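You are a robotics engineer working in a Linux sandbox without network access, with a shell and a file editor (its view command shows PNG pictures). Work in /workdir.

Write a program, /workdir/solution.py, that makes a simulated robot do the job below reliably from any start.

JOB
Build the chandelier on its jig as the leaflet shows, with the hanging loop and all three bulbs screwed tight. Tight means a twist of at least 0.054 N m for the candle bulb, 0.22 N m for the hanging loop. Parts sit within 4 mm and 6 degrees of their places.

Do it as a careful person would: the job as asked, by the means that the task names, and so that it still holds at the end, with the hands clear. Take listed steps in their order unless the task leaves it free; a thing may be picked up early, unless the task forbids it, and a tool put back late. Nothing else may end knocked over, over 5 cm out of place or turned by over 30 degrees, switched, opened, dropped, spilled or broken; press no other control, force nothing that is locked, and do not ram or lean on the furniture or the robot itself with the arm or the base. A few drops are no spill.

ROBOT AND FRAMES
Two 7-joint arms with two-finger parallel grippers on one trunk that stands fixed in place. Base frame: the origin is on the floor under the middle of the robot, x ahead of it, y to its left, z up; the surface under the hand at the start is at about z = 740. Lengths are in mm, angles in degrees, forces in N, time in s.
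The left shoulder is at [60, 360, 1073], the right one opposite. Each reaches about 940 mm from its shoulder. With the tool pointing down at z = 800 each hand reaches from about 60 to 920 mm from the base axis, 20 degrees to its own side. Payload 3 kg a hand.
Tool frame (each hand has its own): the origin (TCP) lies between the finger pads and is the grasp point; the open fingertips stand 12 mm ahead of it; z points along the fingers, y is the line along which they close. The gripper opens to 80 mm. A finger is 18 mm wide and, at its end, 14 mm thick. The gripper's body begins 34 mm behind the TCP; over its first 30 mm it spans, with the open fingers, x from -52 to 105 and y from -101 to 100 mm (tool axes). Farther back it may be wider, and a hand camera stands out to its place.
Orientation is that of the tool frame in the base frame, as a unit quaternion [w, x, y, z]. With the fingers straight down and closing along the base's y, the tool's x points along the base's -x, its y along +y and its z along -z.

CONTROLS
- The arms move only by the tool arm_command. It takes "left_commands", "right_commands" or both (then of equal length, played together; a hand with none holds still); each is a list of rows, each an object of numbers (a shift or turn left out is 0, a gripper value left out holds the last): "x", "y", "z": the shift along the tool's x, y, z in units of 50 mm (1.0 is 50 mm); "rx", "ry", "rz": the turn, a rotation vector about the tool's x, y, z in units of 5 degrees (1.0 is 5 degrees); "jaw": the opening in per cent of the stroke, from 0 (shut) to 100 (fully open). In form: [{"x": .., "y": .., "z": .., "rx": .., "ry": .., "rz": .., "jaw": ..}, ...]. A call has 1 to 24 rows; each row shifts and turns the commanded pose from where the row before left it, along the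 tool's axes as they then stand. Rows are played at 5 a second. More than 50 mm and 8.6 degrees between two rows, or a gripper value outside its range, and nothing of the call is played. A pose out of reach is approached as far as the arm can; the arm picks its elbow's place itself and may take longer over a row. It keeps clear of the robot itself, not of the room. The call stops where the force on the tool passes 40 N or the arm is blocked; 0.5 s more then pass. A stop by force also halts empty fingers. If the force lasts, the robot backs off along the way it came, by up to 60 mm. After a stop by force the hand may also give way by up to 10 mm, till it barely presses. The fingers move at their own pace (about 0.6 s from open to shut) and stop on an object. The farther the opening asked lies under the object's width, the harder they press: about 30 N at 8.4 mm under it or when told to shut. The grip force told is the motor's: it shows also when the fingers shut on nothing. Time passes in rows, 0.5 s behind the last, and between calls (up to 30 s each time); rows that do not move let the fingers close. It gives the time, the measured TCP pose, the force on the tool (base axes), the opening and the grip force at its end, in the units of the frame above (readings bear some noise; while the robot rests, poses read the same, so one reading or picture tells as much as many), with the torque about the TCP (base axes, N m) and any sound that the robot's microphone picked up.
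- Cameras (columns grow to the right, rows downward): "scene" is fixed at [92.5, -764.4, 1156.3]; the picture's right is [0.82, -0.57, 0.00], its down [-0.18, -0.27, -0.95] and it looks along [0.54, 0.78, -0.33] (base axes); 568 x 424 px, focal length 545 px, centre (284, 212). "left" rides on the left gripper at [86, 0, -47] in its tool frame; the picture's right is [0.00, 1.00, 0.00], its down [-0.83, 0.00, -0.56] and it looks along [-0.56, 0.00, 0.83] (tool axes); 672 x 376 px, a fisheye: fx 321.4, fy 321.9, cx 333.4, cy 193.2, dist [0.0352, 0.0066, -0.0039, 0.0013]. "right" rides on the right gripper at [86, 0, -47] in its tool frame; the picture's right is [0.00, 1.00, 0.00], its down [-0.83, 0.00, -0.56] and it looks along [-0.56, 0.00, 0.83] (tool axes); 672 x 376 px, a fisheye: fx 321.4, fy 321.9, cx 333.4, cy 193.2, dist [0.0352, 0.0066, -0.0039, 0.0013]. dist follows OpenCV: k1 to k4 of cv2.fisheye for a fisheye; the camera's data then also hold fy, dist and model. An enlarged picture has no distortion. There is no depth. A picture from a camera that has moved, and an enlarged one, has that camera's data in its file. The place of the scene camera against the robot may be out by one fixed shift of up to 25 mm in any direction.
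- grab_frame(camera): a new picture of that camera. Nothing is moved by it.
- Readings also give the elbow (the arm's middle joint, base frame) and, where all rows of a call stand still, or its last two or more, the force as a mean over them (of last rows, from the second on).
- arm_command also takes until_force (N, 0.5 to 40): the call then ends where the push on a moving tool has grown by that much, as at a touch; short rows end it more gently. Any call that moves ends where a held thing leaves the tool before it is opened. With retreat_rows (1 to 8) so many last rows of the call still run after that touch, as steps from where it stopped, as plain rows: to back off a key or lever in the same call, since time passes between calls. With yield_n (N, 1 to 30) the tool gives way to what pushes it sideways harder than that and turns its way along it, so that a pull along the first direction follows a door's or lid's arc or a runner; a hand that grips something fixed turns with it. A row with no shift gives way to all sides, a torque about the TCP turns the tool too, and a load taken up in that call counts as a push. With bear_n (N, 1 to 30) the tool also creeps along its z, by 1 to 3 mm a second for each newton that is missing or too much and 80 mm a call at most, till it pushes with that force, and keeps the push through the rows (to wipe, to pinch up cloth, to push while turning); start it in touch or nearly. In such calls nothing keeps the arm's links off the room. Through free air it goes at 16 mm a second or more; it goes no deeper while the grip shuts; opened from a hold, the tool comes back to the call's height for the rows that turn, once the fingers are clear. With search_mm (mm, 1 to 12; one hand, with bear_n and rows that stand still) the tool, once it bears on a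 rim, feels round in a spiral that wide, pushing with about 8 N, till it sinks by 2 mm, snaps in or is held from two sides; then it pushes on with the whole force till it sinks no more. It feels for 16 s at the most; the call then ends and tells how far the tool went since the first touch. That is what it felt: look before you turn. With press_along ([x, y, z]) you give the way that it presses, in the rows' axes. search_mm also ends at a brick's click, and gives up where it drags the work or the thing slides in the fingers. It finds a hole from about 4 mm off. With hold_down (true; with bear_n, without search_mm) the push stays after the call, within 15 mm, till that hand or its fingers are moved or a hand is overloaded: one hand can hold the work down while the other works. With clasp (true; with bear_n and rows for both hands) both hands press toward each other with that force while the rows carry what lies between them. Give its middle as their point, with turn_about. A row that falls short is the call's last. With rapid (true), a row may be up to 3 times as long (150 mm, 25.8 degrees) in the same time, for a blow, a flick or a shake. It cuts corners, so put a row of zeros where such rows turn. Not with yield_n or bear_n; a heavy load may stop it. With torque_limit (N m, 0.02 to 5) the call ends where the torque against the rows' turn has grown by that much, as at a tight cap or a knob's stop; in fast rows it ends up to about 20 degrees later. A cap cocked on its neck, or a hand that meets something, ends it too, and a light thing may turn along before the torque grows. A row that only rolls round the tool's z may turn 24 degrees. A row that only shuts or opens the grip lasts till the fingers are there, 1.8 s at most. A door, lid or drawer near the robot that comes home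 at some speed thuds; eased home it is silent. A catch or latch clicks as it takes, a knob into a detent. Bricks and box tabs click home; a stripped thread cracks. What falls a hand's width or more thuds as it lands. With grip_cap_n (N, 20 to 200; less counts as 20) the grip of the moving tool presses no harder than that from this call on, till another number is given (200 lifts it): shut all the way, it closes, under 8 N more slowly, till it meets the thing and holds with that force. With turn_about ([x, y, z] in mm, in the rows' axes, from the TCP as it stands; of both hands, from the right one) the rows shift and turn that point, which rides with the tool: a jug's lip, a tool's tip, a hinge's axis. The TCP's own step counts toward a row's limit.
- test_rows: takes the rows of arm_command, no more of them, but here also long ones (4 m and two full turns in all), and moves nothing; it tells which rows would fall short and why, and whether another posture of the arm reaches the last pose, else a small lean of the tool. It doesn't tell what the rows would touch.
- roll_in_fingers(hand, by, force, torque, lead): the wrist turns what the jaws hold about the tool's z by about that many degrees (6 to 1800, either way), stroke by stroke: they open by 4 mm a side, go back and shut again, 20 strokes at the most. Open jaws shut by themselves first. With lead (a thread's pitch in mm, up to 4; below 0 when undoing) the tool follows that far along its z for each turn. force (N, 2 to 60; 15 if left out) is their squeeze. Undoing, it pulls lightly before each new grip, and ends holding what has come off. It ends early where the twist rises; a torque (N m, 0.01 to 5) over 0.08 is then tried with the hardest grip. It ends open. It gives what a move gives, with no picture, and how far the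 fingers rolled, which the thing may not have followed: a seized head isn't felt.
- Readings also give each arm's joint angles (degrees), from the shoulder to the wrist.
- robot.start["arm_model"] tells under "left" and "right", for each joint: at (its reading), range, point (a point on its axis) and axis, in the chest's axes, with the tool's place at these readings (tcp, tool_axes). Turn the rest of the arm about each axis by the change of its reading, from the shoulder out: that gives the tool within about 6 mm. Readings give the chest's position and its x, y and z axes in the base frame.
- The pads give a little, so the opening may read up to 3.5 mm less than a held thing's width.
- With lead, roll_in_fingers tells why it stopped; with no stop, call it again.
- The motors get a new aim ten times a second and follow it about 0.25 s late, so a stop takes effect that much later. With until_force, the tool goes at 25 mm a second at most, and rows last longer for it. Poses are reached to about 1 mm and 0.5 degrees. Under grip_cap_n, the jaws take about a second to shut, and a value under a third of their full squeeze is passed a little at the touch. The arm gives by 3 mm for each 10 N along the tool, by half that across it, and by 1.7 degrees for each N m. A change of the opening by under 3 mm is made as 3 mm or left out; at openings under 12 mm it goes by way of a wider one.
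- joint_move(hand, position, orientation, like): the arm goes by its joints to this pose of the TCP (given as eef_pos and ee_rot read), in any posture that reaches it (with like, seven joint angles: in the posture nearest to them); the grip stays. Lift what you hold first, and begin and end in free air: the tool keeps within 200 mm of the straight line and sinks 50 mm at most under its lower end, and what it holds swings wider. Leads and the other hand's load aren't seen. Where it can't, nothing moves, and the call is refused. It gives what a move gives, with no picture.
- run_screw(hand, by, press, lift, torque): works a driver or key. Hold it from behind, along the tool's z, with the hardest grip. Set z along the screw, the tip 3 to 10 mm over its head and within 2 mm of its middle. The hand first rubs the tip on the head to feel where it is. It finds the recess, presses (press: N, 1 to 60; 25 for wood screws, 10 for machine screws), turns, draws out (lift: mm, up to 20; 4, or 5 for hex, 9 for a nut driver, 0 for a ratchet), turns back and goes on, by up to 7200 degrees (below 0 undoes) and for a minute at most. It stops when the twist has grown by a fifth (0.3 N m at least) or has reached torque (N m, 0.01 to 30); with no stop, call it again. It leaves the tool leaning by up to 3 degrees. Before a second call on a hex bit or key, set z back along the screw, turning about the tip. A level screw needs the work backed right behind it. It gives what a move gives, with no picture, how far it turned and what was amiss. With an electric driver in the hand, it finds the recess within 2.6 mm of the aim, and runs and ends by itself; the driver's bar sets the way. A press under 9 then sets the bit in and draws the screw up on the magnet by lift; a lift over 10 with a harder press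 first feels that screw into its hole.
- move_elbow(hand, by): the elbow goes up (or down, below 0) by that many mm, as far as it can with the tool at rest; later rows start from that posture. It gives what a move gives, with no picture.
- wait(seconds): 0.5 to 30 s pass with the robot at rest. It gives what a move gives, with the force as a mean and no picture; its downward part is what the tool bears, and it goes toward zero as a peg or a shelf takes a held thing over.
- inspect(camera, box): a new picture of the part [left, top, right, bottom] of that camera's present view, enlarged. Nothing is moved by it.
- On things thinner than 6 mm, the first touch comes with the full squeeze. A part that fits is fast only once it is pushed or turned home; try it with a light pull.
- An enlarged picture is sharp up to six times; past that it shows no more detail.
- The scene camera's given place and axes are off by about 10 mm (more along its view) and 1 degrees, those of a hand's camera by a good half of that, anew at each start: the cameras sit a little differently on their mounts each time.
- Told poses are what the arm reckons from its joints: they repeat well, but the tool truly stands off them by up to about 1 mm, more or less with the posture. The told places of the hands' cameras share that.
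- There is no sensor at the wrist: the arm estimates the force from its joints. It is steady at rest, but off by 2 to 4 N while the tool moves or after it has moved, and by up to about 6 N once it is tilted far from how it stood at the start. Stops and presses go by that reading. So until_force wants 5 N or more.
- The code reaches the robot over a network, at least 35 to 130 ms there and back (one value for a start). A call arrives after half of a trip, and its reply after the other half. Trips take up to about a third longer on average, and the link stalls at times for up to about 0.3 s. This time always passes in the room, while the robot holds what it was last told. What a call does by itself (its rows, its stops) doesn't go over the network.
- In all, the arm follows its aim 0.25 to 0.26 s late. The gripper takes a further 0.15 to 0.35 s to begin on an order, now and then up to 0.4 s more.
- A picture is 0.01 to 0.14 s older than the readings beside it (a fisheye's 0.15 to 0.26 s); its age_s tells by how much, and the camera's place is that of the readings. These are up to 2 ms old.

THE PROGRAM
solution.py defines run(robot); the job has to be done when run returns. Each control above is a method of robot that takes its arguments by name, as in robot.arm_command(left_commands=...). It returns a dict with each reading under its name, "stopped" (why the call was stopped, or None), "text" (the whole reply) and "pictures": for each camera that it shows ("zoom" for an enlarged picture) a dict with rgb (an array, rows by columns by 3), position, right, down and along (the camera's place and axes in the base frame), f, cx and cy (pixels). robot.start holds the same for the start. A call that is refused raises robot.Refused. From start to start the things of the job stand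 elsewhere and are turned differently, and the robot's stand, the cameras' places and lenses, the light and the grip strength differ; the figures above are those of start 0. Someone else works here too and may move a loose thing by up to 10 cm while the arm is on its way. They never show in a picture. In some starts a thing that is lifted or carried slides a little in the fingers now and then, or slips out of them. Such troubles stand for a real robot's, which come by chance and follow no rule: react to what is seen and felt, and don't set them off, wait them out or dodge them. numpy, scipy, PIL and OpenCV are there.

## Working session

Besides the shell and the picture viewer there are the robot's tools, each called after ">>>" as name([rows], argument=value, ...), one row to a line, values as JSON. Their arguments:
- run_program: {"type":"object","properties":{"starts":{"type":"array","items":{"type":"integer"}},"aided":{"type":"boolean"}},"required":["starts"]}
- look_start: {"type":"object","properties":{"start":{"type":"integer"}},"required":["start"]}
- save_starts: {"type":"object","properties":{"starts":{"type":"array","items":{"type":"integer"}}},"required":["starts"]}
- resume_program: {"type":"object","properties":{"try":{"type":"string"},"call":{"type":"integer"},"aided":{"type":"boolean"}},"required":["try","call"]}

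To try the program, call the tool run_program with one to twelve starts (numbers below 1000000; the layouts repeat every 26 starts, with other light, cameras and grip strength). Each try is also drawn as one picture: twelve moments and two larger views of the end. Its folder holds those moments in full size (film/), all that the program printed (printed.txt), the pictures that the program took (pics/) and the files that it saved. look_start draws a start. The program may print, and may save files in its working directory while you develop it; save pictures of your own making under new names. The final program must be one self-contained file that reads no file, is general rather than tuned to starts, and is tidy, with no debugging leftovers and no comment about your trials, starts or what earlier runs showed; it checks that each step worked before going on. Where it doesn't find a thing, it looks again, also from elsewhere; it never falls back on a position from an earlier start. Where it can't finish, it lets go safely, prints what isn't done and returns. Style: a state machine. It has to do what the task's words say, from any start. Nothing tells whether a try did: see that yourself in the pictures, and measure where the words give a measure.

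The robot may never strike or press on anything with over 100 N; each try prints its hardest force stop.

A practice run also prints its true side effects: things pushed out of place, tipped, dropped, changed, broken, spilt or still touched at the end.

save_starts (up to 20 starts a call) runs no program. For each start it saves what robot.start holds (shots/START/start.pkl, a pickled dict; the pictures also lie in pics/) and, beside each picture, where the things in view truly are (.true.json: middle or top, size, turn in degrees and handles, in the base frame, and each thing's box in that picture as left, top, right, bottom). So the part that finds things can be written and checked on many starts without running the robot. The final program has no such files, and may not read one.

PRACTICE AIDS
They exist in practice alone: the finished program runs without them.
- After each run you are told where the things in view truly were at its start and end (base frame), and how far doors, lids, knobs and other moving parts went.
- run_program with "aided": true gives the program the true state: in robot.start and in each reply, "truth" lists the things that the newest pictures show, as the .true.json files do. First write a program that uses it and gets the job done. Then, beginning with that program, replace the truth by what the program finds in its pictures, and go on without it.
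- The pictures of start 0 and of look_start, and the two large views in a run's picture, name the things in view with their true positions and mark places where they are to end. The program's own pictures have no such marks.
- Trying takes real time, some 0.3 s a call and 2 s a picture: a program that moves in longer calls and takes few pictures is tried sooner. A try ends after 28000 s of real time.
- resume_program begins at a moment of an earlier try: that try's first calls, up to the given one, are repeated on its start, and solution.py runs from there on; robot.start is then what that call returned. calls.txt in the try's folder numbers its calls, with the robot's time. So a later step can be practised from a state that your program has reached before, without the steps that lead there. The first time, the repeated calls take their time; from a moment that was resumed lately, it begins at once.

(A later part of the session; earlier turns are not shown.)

```bash
cd /workdir && cat src/d_arm.py src/e_room.py
```

```text
# ---------------------------------------------------------------------------------------------
# Arms
# ---------------------------------------------------------------------------------------------

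UPPER_ARM, FOREARM, WRIST_OFFSET, HAND_LENGTH = 326.6, 392.8, 88.0, 207.0
FULL_SPAN, STROKE = 712.0, 80.0
ROLL_RANGE = (-203.0, 113.0)
CAMERA = Pose((86, 0, -47), rot_y(-34.15) @ rot_z(90))
PIXELS_PER_MM = 5.0

Posture = namedtuple("Posture", "wrist axes span bend roll")


def stack(poses):
    return np.array([pose.p for pose in poses]), np.array([pose.R for pose in poses])


@lru_cache(maxsize=None)
def hand_surface(width):
    """Points on the gripper, in the tool's frame."""
    return np.concatenate([GRIPPER.surface(11), fingers(width).surface(5) + 2 * UP])


class Arm:
    """One arm with its gripper and its camera. Both arms share the latest readings."""

    def __init__(self, robot, name, readings):
        self.robot, self.name, self.readings = robot, name, readings
        self.side = 1 if name == "left" else -1
        chest = Pose(readings["chest position"], np.array(readings["chest axes"]).T)
        self.model = readings["arm_model"][name]
        self.shoulder = chest(self.model["point"][0])
        self.fisheye = readings["pictures"][name]
        self.mount, self.bias = Pose(), np.zeros(3)
        self.aim = self.pose
        self.load = self.grip = self.held_width = None
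        self.parked = self.calibrated = False
        self.lane = (-np.inf, np.inf)
        self.trying, self.failures = None, []

    def read(self, what):
        return np.array(self.readings[f"{self.name}_{what}"], float)

    @property
    def pose(self):
        w, x, y, z = self.read("ee_rot")
        return Pose(self.read("eef_pos") - self.bias, Rotation.from_quat([x, y, z, w]).as_matrix())

    @property
    def width(self):
        return float(self.read("grip_width"))

    def take(self, part):
        self.load, self.grip, self.held_width = part, self.pose.inverse() * part.pose, self.width

    def holds(self):
        return self.width > max(self.held_width - 8, 0.5 * self.held_width)

    def surface(self):
        """Points on the gripper and on what it holds, in the tool's frame."""
        held = [self.grip(self.load.shape.surface(6))] if self.load else []
        return np.concatenate([hand_surface(round(self.width)), *held])

    def posture(self, places, rotations):
        """How the arm stands, elbow up, for arrays of tool places and orientations."""
        along = rotations[:, :, 2]
        flange = places - HAND_LENGTH * along
        back = inward = across(self.shoulder - flange, along)
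        for _ in range(5):
            wrist = flange + WRIST_OFFSET * back
            span = np.linalg.norm(wrist - self.shoulder, axis=1, keepdims=True)
            out = (wrist - self.shoulder) / span
            upward = across(UP, out)
            foot = (UPPER_ARM ** 2 - FOREARM ** 2 + span ** 2) / (2 * span)
            rise = np.sqrt(np.maximum(UPPER_ARM ** 2 - foot ** 2, 0))
            elbow = self.shoulder + foot * out + rise * upward
            line = unit(wrist - elbow)
            forearm = 0.978 * line - 0.21 * across(upward, line)
            steep = np.clip(8 * ((forearm * along).sum(1, keepdims=True) - 0.92), 0, None)
            back = across(steep * inward - forearm, along)
        bend = np.degrees(np.arctan2(-(forearm * back).sum(1), (forearm * along).sum(1)))
        x, y = ((back * rotations[:, :, i]).sum(1) for i in (0, 1))
        roll = wrap(self.side * np.degrees(np.arctan2(y, x)) + 45) - 45
        hinge = self.side * np.cross(back, along)
        axes = np.stack([np.cross(hinge, forearm), hinge, forearm], 1)
        return Posture(wrist, axes, span[:, 0], bend, roll)

    def strain(self, poses):
        """For each tool pose a cost that grows toward the joints' limits; infinite past them."""
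        _, _, span, bend, roll = self.posture(*stack(poses))
        slack = np.min([(FULL_SPAN - span) / 25, (span - 230) / 60,
                        (bend + 15) / 20, (165 - bend) / 20,
                        (roll - ROLL_RANGE[0]) / 15, (ROLL_RANGE[1] - roll) / 15], 0)
        return np.where(slack < 0, np.inf, 3 * np.exp(-np.abs(slack)) + span / 1000)

    def is_flipped(self):
        """Whether the wrist has bent over the wrong way."""
        return abs(self.read("joint angles")[6] - self.posture(*stack([self.pose])).roll[0]) > 110

    def misgivings(self, poses):
        """For each tool pose a cost for being like those at which a step has failed."""
        places, rotations = stack(poses)
        return sum(6.0 * ((np.linalg.norm(places - failed.p, axis=1) < 25)
                          & ((rotations * failed.R).sum((1, 2)) > 2.8)) for failed in self.failures)

    def call(self, control, **arguments):
        reply = getattr(self.robot, control)(**arguments)
        self.readings.update({key: value for key, value in reply.items() if key != "pictures"})
        return reply

    def rows(self, start, waypoints, shift=45.0, swing=8.0):
        rows = []
        for goal in waypoints:
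            size = max(np.linalg.norm(goal.p - start.p) / shift,
                       np.linalg.norm(turn_of(goal.R @ start.R.T)) / swing)
            count = max(1, math.ceil(size))
            steps = [start.toward(goal, i / count) for i in range(count + 1)]
            for before, after in zip(steps, steps[1:]):
                step = before.inverse() * after
                values = (*step.p / 50, *turn_of(step.R) / 5)
                rows.append(dict(zip(("x", "y", "z", "rx", "ry", "rz"), map(float, values))))
            start = goal
        return rows

    def play(self, rows, **options):
        """Plays rows; returns why they were stopped, if they were."""
        for first in range(0, len(rows), 24):
            commands = {f"{self.name}_commands": rows[first:first + 24]}
            stopped = self.call("arm_command", **commands, **options)["stopped"]
            if stopped:
                return stopped
        return None

    def reaches(self, waypoints):
        rows = self.rows(self.aim, waypoints, 1000.0, 40.0)
        if len(rows) > 24:
            rows = self.rows(self.aim, waypoints[::-math.ceil(len(rows) / 20)][::-1], 1000.0, 60.0)
        reply = self.robot.test_rows(**{f"{self.name}_commands": rows})
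        return "fall short" not in reply["text"]

    def feel(self, *waypoints, shift=45.0, swing=8.0, **options):
        """Moves through the waypoints; returns why the move was stopped, if it was."""
        stopped = self.play(self.rows(self.aim, waypoints, shift, swing), **options)
        strayed = np.linalg.norm(self.pose.p - waypoints[-1].p) > 3
        twisted = np.linalg.norm(turn_of(self.pose.R @ waypoints[-1].R.T)) > 2
        self.aim = self.pose if stopped or strayed or twisted else waypoints[-1]
        return stopped

    def move(self, *waypoints, **options):
        stopped = self.feel(*waypoints, **options)
        if stopped or np.linalg.norm(self.pose.p - waypoints[-1].p) > 6:
            raise StepFailed(f"the {self.name} arm did not get through: {stopped or 'out of reach'}")

    def tool_at(self, angles):
        """The tool's pose in the chest's frame, for these joint angles."""
        model, pose = self.model, Pose()
        for angle, at, point, axis in zip(angles, model["at"], model["point"], model["axis"]):
            pose = pose * Pose().turned(turn(vec(*axis) * (angle - at)), vec(*point))
        return pose * Pose(model["tcp"], np.transpose(model["tool_axes"]))

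    def move_joints(self, pose, angles):
        x, y, z, w = Rotation.from_matrix(pose.R).as_quat().tolist()
        self.call("joint_move", hand=self.name, position=(pose.p + self.bias).tolist(),
                  orientation=[w, x, y, z], like=[float(angle) for angle in angles])
        self.aim = self.pose

    def raise_elbow(self, slack):
        """Rows let the elbow drift sideways; this takes it back up while the tool stays put."""
        angles, pose = self.read("joint angles"), self.pose
        if abs(angles[2]) < slack:
            return
        here = self.tool_at(angles).inverse()

        def gaps(trial, swivel):
            error = here * self.tool_at(trial)
            return np.r_[error.p, 5 * turn_of(error.R), trial[2] - swivel]

        for swivel in np.linspace(angles[2], 0, math.ceil(abs(angles[2]) / 20) + 1)[1:]:
            angles = least_squares(gaps, angles, args=(swivel,)).x
            self.move_joints(pose, angles)

    def settle(self, seconds=0.5):
        self.call("wait", seconds=seconds)

    def jaw(self, width, **options):
        self.play([{"jaw": float(np.clip(100 * width / STROKE, 0, 100))}], **options)

    def view(self, data):
        return View(data, self.mount, self.pose, self.width, self.bias)

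    def frame(self):
        return self.view(self.call("grab_frame", camera=self.name)["pictures"][self.name])

    def zoom(self, points, margin):
        """An enlarged picture of these points and of `margin` mm around them."""
        lens = Lens(self.fisheye, self.pose * CAMERA * self.mount)
        uv = lens.project(points)
        distance = np.linalg.norm(np.mean(points, 0) - lens.pose.p)
        border = margin * lens.f / distance
        middle = (uv.min(0) + uv.max(0)) / 2
        half = np.maximum((uv.max(0) - uv.min(0)) / 2 + border, 30)
        low, high = np.maximum(middle - half, 0), np.minimum(middle + half, lens.size)
        if (high - low).min() < 20:
            raise StepFailed("the place is out of the camera's sight")
        box = [int(value) for value in (*low, *high)]
        data = self.call("inspect", camera=self.name, box=box)["pictures"]["zoom"]
        return self.view(shrunk(data, min(1.0, PIXELS_PER_MM * distance / data["f"])))
# ---------------------------------------------------------------------------------------------
# Keeping clear of things
# ---------------------------------------------------------------------------------------------

TIGHT = 40.0


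class Thing:
    """Something on the table or in a hand, with its shape and its last known pose."""

    def __init__(self, kind, pose, shape=None):
        self.kind, self.pose = kind, pose
        self.shape = shape or SHAPES[kind]

    def surface(self, spacing):
        return self.pose(self.shape.surface(spacing))


class Relief:
    """The height of what stands over each spot of the table, widened by several margins."""
    CELL, CORNER, SIZE = 2.0, vec(0, -1000), (650, 1000)
    MARGINS, COSTS = (2.5, 5, 9, 14, 22), (np.inf, TIGHT, 5, 1.5, 0.5, 0)
    LINK = FOREARM_LINK.surface(14)[~FOREARM_LINK.hides(FOREARM_LINK.surface(14))]

    def __init__(self, table, clouds):
        self.table = table
        self.height = np.zeros(self.SIZE, np.float32)
        for cloud in clouds:
            np.maximum.at(self.height.ravel(), self.cells(cloud), cloud[:, 2])
        self.widened = {}

    def cells(self, points):
        index = [((points[..., i] - self.CORNER[i]) / self.CELL + 0.5).astype(int) for i in (0, 1)]
        return np.ravel_multi_index(index, self.SIZE, mode="clip")

    def widen(self, margin):
        if margin not in self.widened:
            line = np.arange(-int(margin / self.CELL), int(margin / self.CELL) + 1) * self.CELL
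            disc = (np.hypot(*np.meshgrid(line, line)) <= margin + 0.5).astype(np.uint8)
            self.widened[margin] = cv2.dilate(self.height, disc).ravel() + 0.6 * margin
        return self.widened[margin]

    def over(self, points, margin):
        return self.widen(margin)[self.cells(points)]

    def swept(self, arm, poses, surface):
        """The hand's points and those of wrist and forearm, for each of the tool poses."""
        places, rotations = stack(poses)
        posture = arm.posture(places, rotations)
        hand = surface @ rotations.transpose(0, 2, 1) + places[:, None]
        return np.concatenate([hand, self.LINK @ posture.axes + posture.wrist[:, None]], 1)

    def crowding(self, arm, poses, surface):
        """For each tool pose a cost that grows near things. Straight up from it is free, too."""
        costs = arm.strain(poses)
        able = np.flatnonzero(np.isfinite(costs))
        if len(able):
            points = self.swept(arm, [poses[i] for i in able], surface)
            cells, heights = self.cells(points), points[..., 2].astype(np.float32)
            free = sum((self.widen(margin)[cells] < heights).all(1) for margin in self.MARGINS)
            costs[able] += np.array(self.COSTS)[free]
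            gap = np.clip(0.15 * (np.linalg.norm(surface, axis=1) - 50), 0.5, None)
            grounded = (heights[:, :len(surface)] < self.table + gap).any(1)
            astray = ((points[..., 1] < arm.lane[0]) | (points[..., 1] > arm.lane[1])).any(1)
            costs[able[grounded | astray]] = np.inf
        return costs + arm.misgivings(poses)

    def lifts(self, arm, poses, surface, margin):
        """How far each tool pose has to rise to pass over everything."""
        points = self.swept(arm, poses, surface)
        ground = np.maximum(self.over(points, margin), self.table + margin)
        return (ground - points[..., 2]).max(1)


def lean_and_azimuth(arm, pose, roll=None):
    """Splits a tool orientation; the azimuth is the one that the wrist's last joint can take."""
    lean = aligning(-UP, pose.axis)
    azimuth = bearing((lean.T @ pose.R)[:, 0])
    roll = arm.posture(*stack([pose])).roll[0] if roll is None else roll
    near = 180 + wrap(bearing(arm.shoulder - pose.p) - 180) + arm.side * roll
    return vec(*turn_of(lean), near + wrap(azimuth - near))


def upper_hull(values):
    """The lowest line over the values that rises once and then falls."""
    return np.minimum(np.maximum.accumulate(values), np.maximum.accumulate(values[::-1])[::-1])


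def detours(arm, first, last):
    """Stations between two states of the hand (place, lean, azimuth); direct ones come first."""
    def drawn_in(state, by):
        return np.r_[state[:3] + by * heading(bearing(arm.shoulder - state[:3])), state[3:]]

    for pull in (0, 60, 140, -100):
        yield [drawn_in(first, pull), drawn_in(last, pull)]
    middle, sideways = (first + last)[:3] / 2, heading(bearing(last - first) + 90)
    for bow, turned in product((0, 150, -150), (last, first)):
        yield [np.r_[middle + bow * sideways, turned[3:]]]


def routes(arm, goal, relief):
    """Ways that rise, pass over all things and end straight above the goal; best first."""
    start, surface = arm.aim, arm.surface()
    first = np.r_[start.p, lean_and_azimuth(arm, start, arm.read("joint angles")[6])]
    last = np.r_[goal.p, lean_and_azimuth(arm, goal)]
    for margin, stations in product((22, 14, 9), detours(arm, first, last)):
        states = [first]
        for station in (*stations, last):
            step = station - states[-1]
            count = math.ceil(max(np.linalg.norm(step[:2]) / 14, np.linalg.norm(step[3:]) / 4))
            states += list(np.linspace(states[-1], station, count + 1)[1:])
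        poses = [Pose(s[:3], turn(s[3:6]) @ tool_rotation(s[6])) for s in states + [last]]
        lifts = np.maximum(relief.lifts(arm, poses, surface, margin), 0)
        heights = upper_hull(np.array([pose.p[2] for pose in poses]) + lifts)
        heights = ndimage.maximum_filter1d(heights, 3)
        poses = [Pose((*pose.p[:2], z), pose.R) for pose, z in zip(poses, heights)]
        if np.isfinite(arm.strain(poses[1:])).all():
            yield [poses[0], *poses[:-1:2], poses[-1], poses[-1]]
```

```bash
cd /workdir && cat src/c_vision.py && cat tmp/dev.py tmp/full.py tmp/ev.py tmp/cl.py tmp/show.py tmp/top.py tmp/t13.py
```

```text
# ---------------------------------------------------------------------------------------------
# Pictures and outline fitting
# ---------------------------------------------------------------------------------------------

def sample(image, uv):
    """The picture's values at any array of (column, row) places."""
    flat = uv.reshape(-1, 2).astype(np.float32)
    padded = np.concatenate([flat, np.zeros((-len(flat) % 1024, 2), np.float32)])
    values = cv2.remap(image, padded.reshape(-1, 1024, 2), None, cv2.INTER_LINEAR,
                       borderMode=cv2.BORDER_REPLICATE)
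    return values.reshape(-1, *image.shape[2:])[:len(flat)].reshape(uv.shape[:-1] + image.shape[2:])


# Each material's test on the logarithms of brightness, yellowness and redness.
MATERIALS = {
    "black": lambda bright, yellow, red: (bright < -0.8) & (yellow < 0.3),
    "brass": lambda bright, yellow, red: yellow > 0.36,
    "wood": lambda bright, yellow, red: (yellow > 0.14) & (red > 0.05),
    "cream": lambda bright, yellow, red: (abs(yellow - 0.13) < 0.095) & (red < 0.1) & (bright > -1),
    "white": lambda bright, yellow, red: bright > 0.05,
}


def shrunk(data, scale):
    """A picture and its camera's data at a smaller scale."""
    rgb = cv2.resize(data["rgb"], None, fx=scale, fy=scale, interpolation=cv2.INTER_AREA)
    cx, cy = ((data[key] + 0.5) * scale - 0.5 for key in ("cx", "cy"))
    return dict(data, rgb=rgb, f=data["f"] * scale, cx=cx, cy=cy)


class Lens:
    """A pinhole or fisheye camera at a pose."""

    def __init__(self, data, pose):
        self.data, self.pose = data, pose
        self.f = data["f"]
        self.size = vec(data["rgb"].shape[1], data["rgb"].shape[0])

    def project(self, points):
        local = self.pose.inverse()(points)
        off = np.maximum(np.hypot(local[..., 0], local[..., 1]), 1e-9)
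        if self.data.get("model") == "fisheye":
            angle = np.arctan2(off, local[..., 2])
            scale = angle * np.polyval([*self.data["dist"][::-1], 1], angle ** 2) / off
        else:
            scale = 1 / np.maximum(local[..., 2], 1e-3)
        focal = vec(self.f, self.data.get("fy", self.f))
        return local[..., :2] * scale[..., None] * focal + vec(self.data["cx"], self.data["cy"])

    def shows(self, uv, margin=3):
        return ((uv > margin) & (uv < self.size - 1 - margin)).all(-1)


class View(Lens):
    """A hand camera's picture, with the camera's corrected pose and the tool's pose."""

    def __init__(self, data, mount, tool, width, bias):
        axes = np.array([data["right"], data["down"], data["along"]]).T
        self.told = Pose(data["position"] - bias, Rotation.from_matrix(axes).as_matrix())
        super().__init__(data, self.told * mount)
        self.rgb, self.tool, self.fingers = data["rgb"], tool, fingers(width)
        self.masks = {}

    @lru_cache(maxsize=16)
    def gradients(self, blur):
        """Slopes of brightness and of two colour differences, in units of a clear edge."""
        red, green, blue = np.sqrt(self.rgb.astype(np.float32) + 6).transpose(2, 0, 1)
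        layers = np.dstack([(red + green + blue) / 3, 1.5 * (red + green - 2 * blue),
                            1.5 * (red - green)])
        layers = cv2.GaussianBlur(layers, (0, 0), blur)
        slopes = np.stack([cv2.Sobel(layers, cv2.CV_32F, *order, scale=1 / 8)
                           for order in ((1, 0), (0, 1))])
        noise = np.median(np.abs(slopes[:, ::4, ::4]), axis=(0, 1, 2))
        slopes /= 6 * noise + 0.03 / blur
        return slopes

    def shows_material(self, material, uv):
        """Whether a material's colour, judged against the table's, is seen near these places."""
        if material not in self.masks:
            small = cv2.resize(self.rgb, None, fx=0.25, fy=0.25, interpolation=cv2.INTER_AREA)
            small = cv2.morphologyEx(cv2.blur(small, (3, 3)), cv2.MORPH_CLOSE, np.ones((15, 15)))
            table = cv2.resize(cv2.medianBlur(small, 25), self.rgb.shape[1::-1])
            ratio = (cv2.GaussianBlur(self.rgb, (0, 0), 1.5) + 6.0) / (table + 6.0)
            red, green, blue = np.log(ratio).transpose(2, 0, 1)
            mask = MATERIALS[material](green, green - blue, red - green).astype(np.uint8)
            self.masks[material] = cv2.dilate(cv2.erode(mask, np.ones((3, 3))), np.ones((13, 13)))
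        return sample(self.masks[material], uv) > 0

    def edge_strength(self, uv, normals, blur):
        """How clearly an edge with these normals passes through these places (0 upward)."""
        across, down = (sample(slope, uv) for slope in self.gradients(blur))
        nx, ny = normals[..., :1], normals[..., 1:]
        over = np.linalg.norm(across * nx + down * ny, axis=-1)
        along = np.linalg.norm(across * ny - down * nx, axis=-1)
        return np.maximum(over - 1.5 * np.maximum(along - 0.4, 0), 0)


SIGHT_STEPS = np.r_[0:12:0.6, 12:60:1.2, 60:250:4.0]
FINGER_STEPS = np.arange(70, 135, 2.0)
Fit = namedtuple("Fit", "pose score")


def picture_normals(view, pose, points, tangents):
    ends = view.project(pose([points, points + 0.1 * tangents]))
    return unit(ends[1] - ends[0])[:, ::-1] * (1, -1)


def visible_outline(shape, pose, view, others=(), spacing=1.0):
    """Outline points that the view shows, in the shape's frame, and their picture normals."""
    points, tangents = shape.outline(pose.inverse()(view.pose.p), spacing)
    world = pose(points)
    uv = view.project(world)
    keep = view.shows(uv, 6)
    toward = unit(view.pose.p - world)
    sight = world[:, None] + toward[:, None] * SIGHT_STEPS[:, None]
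    for other, at in ((shape, pose), *others):
        offset = at(other.middle) - world
        along = np.clip((offset * toward).sum(1, keepdims=True), 0, None)
        near = keep & (np.linalg.norm(offset - along * toward, axis=1) < other.radius)
        if not other.clear and near.any():
            keep[near] = ~other.hides(at.inverse()(sight[near])).any(1)
    near_hand = view.pose.p - toward[:, None] * FINGER_STEPS[:, None]
    nearer = FINGER_STEPS < np.linalg.norm(world - view.pose.p, axis=1)[:, None] + 2
    keep &= ~(view.fingers.hides(view.tool.inverse()(near_hand)) & nearer).any(1)
    return points[keep], picture_normals(view, pose, points[keep], tangents[keep])


def best_shift(view, uv, normals, reach):
    """The shift in the picture, up to `reach` pixels, that lays the outline on most edges."""
    step = 1.5 if reach < 14 else 3.0 if reach < 60 else 4.5
    line = np.arange(-math.ceil(reach / step), math.ceil(reach / step) + 1) * step
    shifts = np.stack(np.meshgrid(line, line), -1).reshape(-1, 2)
    shifts = shifts[np.hypot(*shifts.T) <= reach + step]
    some = slice(None, None, max(1, len(uv) // 130))
    strength = view.edge_strength(uv[some] + shifts[:, None], normals[some], step * 0.7)
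    score = (strength / (strength + 1.5)).mean(1)
    return shifts[np.argmax(score * (1 - 0.15 * (np.hypot(*shifts.T) / reach) ** 2))]


def nearest_edges(view, uv, normals, reach):
    """For each outline point the distance along its normal to the best edge, and its weight."""
    blur = 1.2 if reach < 6 else 2.1
    offsets = np.arange(-reach, reach + 0.1, 0.5)
    places = uv[:, None] + normals[:, None] * offsets[:, None]
    strength = view.edge_strength(places, normals[:, None], blur)
    peak = (strength[:, 1:-1] >= strength[:, :-2]) & (strength[:, 1:-1] > strength[:, 2:])
    merit = peak * strength[:, 1:-1] / (strength[:, 1:-1] + 1.5)
    best = np.argmax(merit * np.exp(-0.7 * (offsets[1:-1] / reach) ** 2), axis=1)
    rows = np.arange(len(uv))
    left, middle, right = (strength[rows, best + i] for i in range(3))
    between = 0.25 * (left - right) / np.minimum(left - 2 * middle + right, -1e-6)
    weight = peak[rows, best] * middle ** 2 / (middle ** 2 + 1.0)
    return offsets[best + 1] + np.clip(between, -0.5, 0.5), weight


def fit_shape(shape, views, guess, spread, frame=None, others=(), search=0.0):
    """Moves `guess` until the shape's outline lies on the edges in the views.

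    `spread` holds the expected errors: shifts along and turns about the axes of `frame`.
    `search` is how far off (mm) the guess may be in the first view. The score is the share of
    the outline that found an edge.
    """
    frame = frame or Pose(guess.p)
    spread = np.maximum(np.array(spread, float), 1e-3)
    local = frame.inverse() * guess
    change = np.zeros(6)

    def pose_at(six):
        return frame * small_pose(six) * local

    def slopes(view, points):
        uv = view.project(pose_at(change)(points))
        return uv, np.stack([(view.project(pose_at(change + 0.01 * e)(points)) - uv) / 0.01
                             for e in np.eye(6)], -1)

    def solve(rows, targets, weights):
        normal = rows.T @ (rows * weights[:, None]) + np.diag(spread ** -2.0)
        return np.linalg.solve(normal, rows.T @ (targets * weights) - change / spread ** 2)

    def outlines():
        seen = []
        for view in views:
            pixel = np.linalg.norm(view.pose.p - guess.p) / view.f
            points, normals = visible_outline(shape, pose_at(change), view, others,
                                              max(0.7, 2.5 * pixel))
            if len(points) >= 12:
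                seen.append((view, points, normals, pixel))
        return seen

    if search:
        for view, points, normals, pixel in outlines()[:1]:
            uv, slope = slopes(view, points)
            shift = best_shift(view, uv, normals, search / pixel)
            change += solve(slope.mean(0), shift, np.ones(2))
    score = 0.0
    for round_, reach in enumerate((9, 7, 5, 4, 3, 3, 2.5)):
        if round_ in (0, 2, 5):
            seen = outlines()
        if not seen:
            return Fit(guess, 0.0)
        rows, gaps, weights = [], [], []
        for view, points, normals, pixel in seen:
            uv, slope = slopes(view, points)
            gap, weight = nearest_edges(view, uv, normals, reach if pixel < 0.6 else 2 + reach / 5)
            rows.append(np.einsum("nij,ni->nj", slope, normals))
            gaps.append(gap)
            weights.append(weight)
        rows, gaps, weights = (np.concatenate(x) for x in (rows, gaps, weights))
        step = np.zeros(6)
        for _ in range(4):
            agree = 1 / (1 + ((gaps - rows @ step) / (0.35 * reach)) ** 2)
            step = solve(rows, gaps, 0.1 * weights * agree ** 2)
        change += step
        score = float(np.mean(weights * np.exp(-0.5 * ((gaps - rows @ step) / 1.3) ** 2)))
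    return Fit(pose_at(change), score)


def nearest_views(views, point, count):
    """The views that show the point from nearest by; those with it near their edge come later."""
    def remoteness(view):
        return np.linalg.norm(view.pose.p - point) + 120 * (not view.shows(view.project(point), 25))

    return sorted((view for view in views if view.shows(view.project(point), -25)),
                  key=remoteness)[:count]


@lru_cache(maxsize=2000)
def rough_outline(shape, direction, spacing):
    """The outline points and tangents that are seen from about this direction."""
    eye = shape.middle + 400 * unit(direction)
    points, tangents = shape.outline(eye, spacing)
    sight = points[:, None] + unit(eye - points)[:, None] * SIGHT_STEPS[:, None]
    keep = ~shape.hides(sight).any(1)
    return points[keep], tangents[keep]


def scan(shape, rests, places, views, step):
    """For each way of resting and each place, the share of the outline that lies on edges."""
    scores = np.zeros((len(rests), len(places)))
    tiles = np.unique(places[:, :2] // 80, axis=0, return_inverse=True)[1].ravel()
    for tile in np.unique(tiles):
        here = places[tiles == tile]
        middle = here.mean(0)
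        nearest = nearest_views(views, middle, 6)
        for i, rest in enumerate(rests):
            found, sought, pose = 0.0, 20.0, rest.shifted(middle)
            for view in nearest:
                eye = pose.inverse()(view.pose.p) - shape.middle
                points, tangents = rough_outline(shape, tuple(np.round(8 * unit(eye))), 1.5 * step)
                uv = view.project(rest(points) + here[:, None])
                blur = 0.6 * max(2, round(step * view.f / np.linalg.norm(view.pose.p - middle)))
                strength = view.edge_strength(uv, picture_normals(view, pose, points, tangents), blur)
                shown = view.shows(uv, 6)
                found += (shown * strength / (strength + 1.5)).sum(1)
                sought += shown.sum(1)
                if view is not nearest[0] and (found + 5 < 0.18 * sought).all():
                    break
            scores[i, tiles == tile] = found / sought
    return scores

# ---- development harness ----
import pickle, os, time, traceback, sys
np.set_printoptions(suppress=True, precision=1, linewidth=200)
LOG = open('dev.txt', 'w') if __name__ != 'offline' else sys.stdout
def log(*a):
    print(*a, file=LOG); LOG.flush()
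COUNT = [0]
TRUTH = {}
class Spy:
    def __init__(s, robot):
        s.r = robot; s.start = robot.start; s.Refused = robot.Refused; s.calls = open('calls_dev.txt', 'w')
    def __getattr__(s, name):
        def f(**k):
            t = time.time()
            try:
                r = getattr(s.r, name)(**k)
            except s.r.Refused as e:
                print('REFUSED', name, e, file=s.calls); s.calls.flush(); raise
            COUNT[0] += 1
            h = k.get('hand') or k.get('camera') or ('left' if 'left_commands' in k else 'right')
            o = {a: (len(b) if a.endswith('commands') else b) for a, b in k.items()}
            if h + '_eef_pos' in r and name not in ('inspect', 'grab_frame', 'test_rows'):
                print(COUNT[0], '%.1f' % r['time'], name, o, 'p', np.array(r[h + '_eef_pos']), 'F', np.array(r[h + '_force']), 'M', r[h + '_moment'], 'w', r[h + '_grip_width'], r[h + '_finger_force'], r['stopped'], 'q', np.array(r[h + '_joint angles']).round().astype(int).tolist(), 'e', np.array(r[h + '_elbow']).round().astype(int).tolist(),
                      '|', ' '.join(l for l in r['text'].split('\n') if not l.startswith(('left_', 'right_', 'time', 'chest'))) [:400], '%.1fs' % (time.time() - t), file=s.calls)
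            else:
                print(COUNT[0], name, o, r['text'][:200].replace('\n', ' ') if name == 'test_rows' else '', '%.1fs' % (time.time() - t), file=s.calls)
            s.calls.flush()
            if r.get('truth') is not None: TRUTH['now'] = r['truth']
            return r
        return f
_view = Arm.view
def _keep(self, data):
    v = _view(self, data)
    z = dict(data, hand=self.name, tool=(v.tool.p, v.tool.R), width=self.width, bias=self.bias, mount=(self.mount.p, self.mount.R), truth=TRUTH.get('now'), n=COUNT[0])
    z['jpg'] = cv2.imencode('.png', z.pop('rgb')[:, :, ::-1])[1]
    os.makedirs('v', exist_ok=True) if False else None
    pickle.dump(z, open('v%04d.pkl' % COUNT[0], 'wb'))
    v.n = COUNT[0]
    return v
Arm.view = _keep
_fit = fit_shape
FITS = []
def fit_shape(shape, views, guess, spread, frame=None, others=(), search=0.0):
    f = _fit(shape, views, guess, spread, frame, others, search)
    name = next((k for k, s in SHAPES.items() if s is shape), '?')
    ns = [getattr(v, 'n', 0) for v in views]
    log('   fit', name, ns, 'at', f.pose.p, 'd', f.pose.p - guess.p, 'r', turn_of(f.pose.R @ guess.R.T), 'score %.2f' % f.score)
    FITS.append((name, ns, (guess.p, guess.R), (f.pose.p, f.pose.R), f.score))
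    pickle.dump(FITS, open('fits.pkl', 'wb'))
    return f
def _state(self):
    s=self.shop
    return dict(things=[(t.kind,t.pose.p,t.pose.R) for t in s.things],seats=[(s.things.index(x.part) if x.part in s.things else None,x.done) for x in s.seats],
      arms=[((a.mount.p,a.mount.R),a.bias,a.parked,a.lane) for a in s.arms],area=s.area,call=COUNT[0]+BASE[0],start={k:v for k,v in START.items()})
BASE=[0]; START={}
def _wrap(name):
    f=getattr(Builder,name)
    def g(self):
        rd=self.shop.arms[0].readings
        if name=='plan':
            pickle.dump(_state(self),open('st%04d.pkl'%(COUNT[0]+BASE[0]),'wb'))
        log('##',name,'call',COUNT[0]+BASE[0],'t',rd['time'],self.seat.kind if self.seat else '',('TROUBLE: %s'%self.trouble)[:260] if name in('recover','give_up') else '')
        if name=='recover': print('R',COUNT[0]+BASE[0],self.failed.name,self.seat.kind if self.seat else '',str(self.trouble)[:60])
        r=f(self)
        if name=='plan' and r is State.FETCH:
            p=self.move; log('   PLAN',p.part.kind,p.part.pose.p,p.arm.name,'az %.0f tilt %.0f'%(bearing(p.tool.R[:,0]),angle_between(p.tool.axis,-UP)),p.hold,p.placer.name,p.spot.p if p.spot else 'seat','%.1f'%p.cost)
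        if name=='calibrate':
            for a in self.shop.arms: log('CAL',a.name,a.mount.p,turn_of(a.mount.R).round(2).tolist(),a.bias,self.shop.jig.pose.p)
        if name=='survey' and not os.path.exists('stock.pkl'): pickle.dump([(t.kind,t.pose.p,t.pose.R) for t in self.shop.things],open('stock.pkl','wb'))
        if name in('insert','screw','fetch','hand_over','put_aside'): tr(self.move.part.kind if self.move else self.seat.kind)
        return r
    setattr(Builder,name,g)
for _s in State:
    if _s is not State.END: _wrap(_s.name.lower())
def tr(name):
    t=TRUTH.get('now') or []
    t=t['things'] if isinstance(t,dict) else t
    if t: log('   truth',[(x['centre'],x['yaw'],x['tilt']) for x in t if name in x['name']])
def run(robot):
    spy=Spy(robot); st=None
    if 'arm_model' not in robot.start or 'left' not in robot.start.get('pictures',{}) or robot.start['time']>0:
        st=pickle.load(open(open('/workdir/tmp/resume.txt').read().strip(),'rb'))
        spy.start=dict(robot.start,**st['start']); BASE[0]=COUNT[0]=st['call']; BASE[0]=0
    START.update(arm_model=spy.start['arm_model'],pictures={h:dict(spy.start['pictures'][h],rgb=np.zeros((376,672,0),np.uint8)) for h in HANDS})
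    b=Builder(spy); s=b.shop
    try:
        if st:
            s.things=[Thing(k,Pose(p,R)) for k,p,R in st['things']]; s.jig=s.of_kind('jig')[0]; s.lay_out(); s.area=st['area']
            for x,(i,d) in zip(s.seats,st['seats']): x.part,x.done=(None if i is None else s.things[i]),d
            for a,(m,bias,parked,lane) in zip(s.arms,st['arms']): a.mount,a.bias,a.parked,a.lane,a.calibrated=Pose(*m),bias,parked,lane,True; a.aim=a.pose
            b.find_jig=lambda:State.PLAN
        b.run()
        log('## END',s.arms[0].readings['time'],time.process_time())
    except Exception: log(traceback.format_exc()); print('EXC')
import sys
run,a,b=sys.argv[1],int(sys.argv[2]),int(sys.argv[3]); on=False
for l in open('/workdir/runs/%s/dev.txt'%run.replace('_','_start')):
    if l.startswith('## ') and 'END' not in l: on=a<=int(l.split()[3])<=b
    if on and (len(sys.argv)>4 or 'truth' not in l): print(l.rstrip()[:230])
import sys,re,glob
run=glob.glob('/workdir/runs/%s*'%sys.argv[1])[0] if '_' not in sys.argv[1] else '/workdir/runs/'+sys.argv[1].replace('_','_start')
a,b=int(sys.argv[2]),int(sys.argv[3])
for l in open(run+'/calls_dev.txt'):
    w=l.split()
    if not w[0].isdigit(): print(l[:150]); continue
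    if a<=int(w[0])<=b:
        l=l.replace("'left_commands': ",'L').replace("'right_commands': ",'R').replace('arm_command ','').replace(' None |','|').replace("'",'')
        l=re.sub(r"\w+ joints allow a turn about the tools z of: \[[^\]]*\]",'',l)
        l=re.sub(r", press_along: \[[^\]]*\]",'',l); l=re.sub(r' +',' ',l); l=re.sub(r' \d+\.\ds$','',l.strip())
        l=l.replace('the force on the tool changed by as much as was asked','FORCE').replace('the torque grew by the amount asked','TORQUE')
        l=re.sub(r"stopped in row (\d+) \(\w+ hand\): ",r'@\1 ',l)
        if 'test_rows' in l and 'every row' in l: continue
        print(l[:int(sys.argv[4]) if len(sys.argv)>4 else 135])
import sys
from lib import *
def shrunk(data,scale):
    if scale>=1: return data
    rgb=cv2.resize(data['rgb'],None,fx=scale,fy=scale,interpolation=cv2.INTER_AREA)
    return dict(data,rgb=rgb,f=data['f']*scale,cx=(data['cx']+.5)*scale-.5,cy=(data['cy']+.5)*scale-.5)
def loadv(run,n,point=None,res=5):
    z=pickle.load(open('/workdir/runs/%s/v%04d.pkl'%(run,n),'rb')); z['rgb']=cv2.imdecode(z['jpg'],1)[:,:,::-1].copy()
    if point is not None: z=shrunk(z,res*np.linalg.norm(z['position']-point)/z['f'])
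    v=View(z,Pose(*z['mount']),Pose(*z['tool']),z['width'],z.get('bias',np.zeros(3))); v.n=n; return v
def show(run,ns,cols=3,size=500,out='/workdir/tmp/a.png',fit=True):
    try: F=pickle.load(open('/workdir/runs/%s/fits.pkl'%run,'rb'))
    except Exception: F=[]
    ims=[]
    for n in ns:
        v=loadv(run,n)
        items={}
        for f in F:
            if n in f[1] and f[0] in SHAPES and fit: items[(f[0],tuple((f[3][0]/15).round()))]=(SHAPES[f[0]],Pose(*f[3]))
        s=size*v.rgb.shape[1]/max(v.rgb.shape[:2])
        ims.append(label(overlay(v,list(items.values()),s),str(n)))
    mont(ims,cols,out)
if __name__=='__main__':
    a=sys.argv
    show(a[1],[int(x) for x in a[4:] if x!='-'],int(a[2]),int(a[3]),fit='-' not in a)
from lib import *
import sys
COL={'arm':(0,0,0),'cover':(60,60,60),'column':(0,0,200),'collar':(200,150,0),'loop':(200,0,0),'cup':(220,180,60),'sleeve':(0,160,0),'bulb':(255,0,255),'shade':(0,200,220),'hub':(120,80,40),'rack':(150,110,70),'strip':(170,130,90),'leaflet':(200,200,200)}
def topview(things,extra=(),scale=0.5,title=''):
    im=np.full((int(800*scale),int(1400*scale),3),255,np.uint8)
    def px(p): return (np.c_[(700-p[:,1]),(1000-p[:,0])]*scale).astype(int)
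    for t in sorted(things,key=lambda t:t.kind not in('leaflet','rack','strip','hub')):
        u=px(t.surface(2.5)); ok=(u>=0).all(1)&(u<im.shape[1::-1]).all(1); im[u[ok,1],u[ok,0]]=COL.get(t.kind,(0,0,0))
    for c,col in extra:
        u=px(c); ok=(u>=0).all(1)&(u<im.shape[1::-1]).all(1); im[u[ok,1],u[ok,0]]=col
    cv2.putText(im,title,(3,14),0,0.5,(255,0,0),1)
    return im
def stock(s):
    T=[Thing(k,Pose(p,R)) for k,p,R in pickle.load(open('/workdir/tmp/stock%d.pkl'%s,'rb'))]
    return T if T[0].kind=='jig' else [Thing('jig',T[0].pose)]+T
if __name__=='__main__':
    mont([topview(stock(s),title=str(s)) for s in (0,3,5,7,15,16,20,21)],2,'a.png')
def restore(run,n):
    st=pickle.load(open('/workdir/runs/%s/st%04d.pkl'%(run.replace('_','_start'),n),'rb'))
    class Fake: start=pickle.load(open('/workdir/shots/%d/start.pkl'%(int(run.split('_')[1])%26),'rb'))
    s=Workshop(Fake)
    s.things=[Thing(k,Pose(p,R)) for k,p,R in st['things']]; s.jig=s.of_kind('jig')[0]; s.lay_out(); s.area=st['area']
    for x,(i,d) in zip(s.seats,st['seats']): x.part,x.done=(None if i is None else s.things[i]),d
    for a,(m,bias,parked,lane) in zip(s.arms,st['arms']): a.mount,a.bias,a.parked,a.lane,a.calibrated=Pose(*m),bias,parked,lane,True
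    return s
import re,glob,sys,numpy as np
for d in sorted(sum((glob.glob('/workdir/runs/%s*/'%a) for a in sys.argv[1:]),[])):
    L=open(d+'dev.txt').read().split('\n'); C={int(l.split()[0]):l for l in open(d+'calls_dev.txt') if l.split()[0].isdigit()}
    H=[(l.split()[1],int(l.split()[3]),l.split()[6] if len(l.split())>6 else '',i) for i,l in enumerate(L) if l.startswith('## ') and 'END' not in l]
    for (a,n,kind,i),(b,m,_,j) in zip(H,H[1:]):
        if a!='screw': continue
        prev=None; out=[]; z0=None; turn=0
        for k in range(n,m+1):
            mm=re.search(r' p \[([^\]]*)\] F \[([^\]]*)\] M (\[[^\]]*\]) w (\S+) (\S+) .* q (\[[^\]]*\])',C.get(k,''))
            if not mm: continue
            p=np.array(mm.group(1).split(),float); F=np.array(mm.group(2).split(),float); M=eval(mm.group(3)); w=float(mm.group(4)); q=eval(mm.group(6))
            if z0 is None: z0=p[2]
            if prev and prev[1]<40 and w>40: out.append('%.2f'%(prev[0]-M[2])+('*' if np.hypot(*prev[2][:2])>5 else '')); z=p[2]
            prev=(M[2],w,F)
        fit=[l for l in L[i:j] if 'fit' in l]
        print(d.split('/')[3],n,kind,'dz %.1f'%(z0-z),' '.join(out[-9:]),'n',len(out),'|',re.sub(r' +',' ',fit[-1][fit[-1].index('at'):]).split('d')[0] if fit else '',fit[-1][-4:] if fit else '',b)
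```

```bash
cd /workdir && cat src/g_survey.py; ls; ls tries 2>/dev/null | tail -8
```

```text
# ---------------------------------------------------------------------------------------------
# Finding the parts and what else stands on the table
# ---------------------------------------------------------------------------------------------

# How a thing looks: how many there are, its material and a point that shows it, its ways of
# resting (as laid out, and after a fall), how finely it is searched for, and the least score.
Look = namedtuple("Look", "count material probe laid fallen step sure", defaults=(3, 0.47))


def turned_round(tipped, step, span=360):
    return [rot_z(yaw) @ tipped for yaw in range(-span // 2, span // 2, step)]


UPRIGHT, TIPPED = [np.eye(3)], turned_round(rot_y(90), 10, 180)
LOOKS = {
    "leaflet": Look(1, None, (0, 0, 0), turned_round(np.eye(3), 2, 64), [], 9, 0.55),
    "hub": Look(1, "black", (0, 0, HUB_TOP), turned_round(np.eye(3), 6, 60), []),
    "arm": Look(3, "black", (0, 0, 70), turned_round(np.eye(3), 20),
                turned_round(rot_x(90), 8) + turned_round(rot_x(-90), 8), 4, 0.35),
    "strip": Look(1, "wood", (0, 0, 15), turned_round(np.eye(3), 5, 180), [], 5),
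    "cover": Look(1, "black", (0, 0, 16), UPRIGHT, []),
    "cup": Look(3, "brass", (19, 0, 2), UPRIGHT, []),
    "collar": Look(1, "brass", (0, 0, 12), UPRIGHT, TIPPED),
    "column": Look(1, "black", (0, 0, 37), UPRIGHT, TIPPED),
    "loop": Look(1, "black", (0, 0, 16), turned_round(rot_y(107), 15), UPRIGHT),
    "bulb": Look(3, "white", (0, 0, 42), turned_round(rot_y(95), 15), []),
    "sleeve": Look(3, "cream", (0, 0, 25), UPRIGHT, TIPPED),
    "shade": Look(3, "cream", (0, 0, 55), UPRIGHT, TIPPED, 3, 0.42),
}
KEYED_PARTS, TURNED_PARTS = ("hub", "arm"), ("hub", "arm", "loop")
STANDING_HEIGHTS = {"hub": -HUB_FOOT, "arm": 8.0}


def is_upright(pose):
    return pose.axis[2] > 0.9


def nearest_rest(kind, rotation):
    """The way of resting that a part which is put down like this comes to."""
    yaws = (bearing(rotation[:, 0]), bearing(rotation[:, 2]))
    rests = [rot_z(yaws[0])] if rotation[2, 2] > 0.9 else []
    rests += [rot_z(yaws[1] - bearing(rest[:, 2])) @ rest
              for rest in LOOKS[kind].laid + LOOKS[kind].fallen if rest[2, 2] < 0.9]
    return max(rests, key=lambda rest: (rest * rotation).sum(), default=rot_z(yaws[0]))


def resting(kind, rotation):
    """The thing's pose when it rests on z = 0 in this way, with its probe over the origin."""
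    probe = rotation @ LOOKS[kind].probe
    if rotation[2, 2] > 0.9:
        height = STANDING_HEIGHTS.get(kind, 0.0)
    else:
        height = -(SHAPES[kind].surface(2.5) @ rotation.T)[:, 2].min()
    return Pose((-probe[0], -probe[1], height), rotation)


def set_on_table(kind, pose):
    """The pose that a part comes to when it is lowered on to the table like this."""
    place = vec(*pose(LOOKS[kind].probe)[:2], TABLE)
    return resting(kind, nearest_rest(kind, pose.R)).shifted(place)


def likely_places(kind, rest, places, views):
    """The places where most of the views show the thing's material."""
    if LOOKS[kind].material is None:
        return places[places[:, 0] > places[:, 0].mean()]
    probes = places + rest(LOOKS[kind].probe)
    votes = np.zeros(len(places))
    for view in views:
        uv = view.project(probes)
        shown = view.shows(uv) & (np.linalg.norm(probes - view.pose.p, axis=1) < 620)
        votes += shown * (view.shows_material(LOOKS[kind].material, uv) - 0.45)
    return places[votes > 0.6]


def refit(shop, thing, views, slack):
    """Fits a thing that rests on the table to the views, from a guess up to `slack` mm off."""
    middle = thing.pose(thing.shape.middle)
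    if not is_upright(thing.pose):
        spread = [slack, slack, 1.5, 5, 5, 8]
    else:
        spread = [slack, slack, 0.7, 0, 0, 0 if LOOKS[thing.kind].laid is UPRIGHT else 6]
    return fit_shape(thing.shape, nearest_views(views, middle, 6), thing.pose, spread, Pose(middle),
                     shop.around(thing), slack)


def find(shop, kind, count, views, places, fallen=False):
    """Up to `count` things of a kind at these places of the table; the clearest come first."""
    look, found = LOOKS[kind], []
    places = places[shop.is_bare(places)]
    for rotations in (look.laid, look.fallen if fallen else []):
        rests = [resting(kind, rotation) for rotation in rotations]
        likely = likely_places(kind, rests[0], places, views) if rests else []
        if len(likely):
            scores = scan(SHAPES[kind], rests, likely, views, look.step)
            for _ in range(count + 2):
                rest, place = np.unravel_index(scores.argmax(), scores.shape)
                if scores[rest, place] > 0.12:
                    guess = Thing(kind, rests[rest].shifted(likely[place]))
                    found.append(refit(shop, guess, views, look.step))
                    scores[:, np.linalg.norm(likely - likely[place], axis=1) < 25] = 0
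    things = []
    for fit in sorted(found, key=lambda fit: -fit.score):
        apart = all(flat_distance(fit.pose(look.probe), thing.pose(look.probe)) > 30
                    for thing in things)
        if fit.score > look.sure and apart:
            pose = facing_pockets(fit.pose, nearest_views(views, fit.pose.p, 4)) if kind == "hub" else fit.pose
            things.append(Thing(kind, pose))
    return things[:count]


def add_rack(shop):
    """The rack stands under the three arms."""
    arms = [arm.pose for arm in shop.of_kind("arm")]
    if len(arms) == 3 and not shop.of_kind("rack"):
        middle = np.mean([pose.p for pose in arms], 0)
        facing = bearing(sum(pose.R[:, 0] for pose in arms))
        shop.things.append(Thing("rack", Pose((*middle[:2], TABLE), rot_z(facing))))


def table_places(shop, step):
    x, y, _ = shop.jig.pose.p
    return grid((x - 280, x + 400), (y - 660, y + 620), step)


def overview(shop, arm, shift=0.0, azimuth=180.0):
    """Pictures of this arm's half of the table."""
    frames = []
    for ahead, aside in ((150, 0), (150, 220), (150, 440), (-130, 440), (-130, 220)):
        point = shop.jig.pose.p + vec(ahead + shift, arm.side * (aside - abs(shift)), 0)
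        if visit(shop, arm, point, 330, azimuth, 22):
            frames.append(arm.frame())
    return frames


def look_round(shop, place):
    """Pictures of a place of the table from several sides, by the nearer arm if it can."""
    frames = []
    for arm in sorted(shop.arms, key=lambda arm: flat_distance(arm.shoulder, place)):
        for azimuth in (180, 110, 250, 50, 310):
            if len(frames) < 4 and visit(shop, arm, place, 230, azimuth, 15):
                frames.append(arm.frame())
    return frames


def check_neighbours(shop, views, place):
    """Measures the loose parts near a place anew, and forgets those that are no longer there."""
    for part in shop.loose():
        if flat_distance(part.pose.p, place) < 150:
            fit = refit(shop, part, views, 4)
            if fit.score > LOOKS[part.kind].sure:
                part.pose = fit.pose
            elif fit.score:
                shop.things.remove(part)


def find_on_seat(shop, seat, views):
    """A part that has dropped on to its seat, or part of the way, if the views show one."""
    likeness = Thing(seat.kind, seat.goal)
    near = nearest_views(views, likeness.pose(likeness.shape.middle), 4)
    fit = max((fit_shape(likeness.shape, near, seat.goal.shifted(UP * height), [1, 1, 3, 2, 2, 2],
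                         None, shop.around(likeness)) for height in np.arange(-seat.thread, seat.depth + 3, 4)),
              key=lambda fit: fit.score)
    return Thing(seat.kind, fit.pose) if fit.score > 0.5 else None


def take_stock(shop, views, fallen, near=None):
    """Adds what the views show of the things not yet known; returns the kinds still missing."""
    for kind, look in LOOKS.items():
        missing = look.count - len(shop.of_kind(kind))
        if missing and (near is None or kind not in FIXTURES):
            places = table_places(shop, look.step)
            if near is not None:
                places = places[np.linalg.norm(places - near, axis=1) < 220]
            shop.things += find(shop, kind, missing, views, places, fallen)
            add_rack(shop)
            shop.arms[0].settle()
    return [kind for kind, look in LOOKS.items() if len(shop.of_kind(kind)) < look.count]
build.py
pics
runs
shots
solution.py
src
start0
tmp
```

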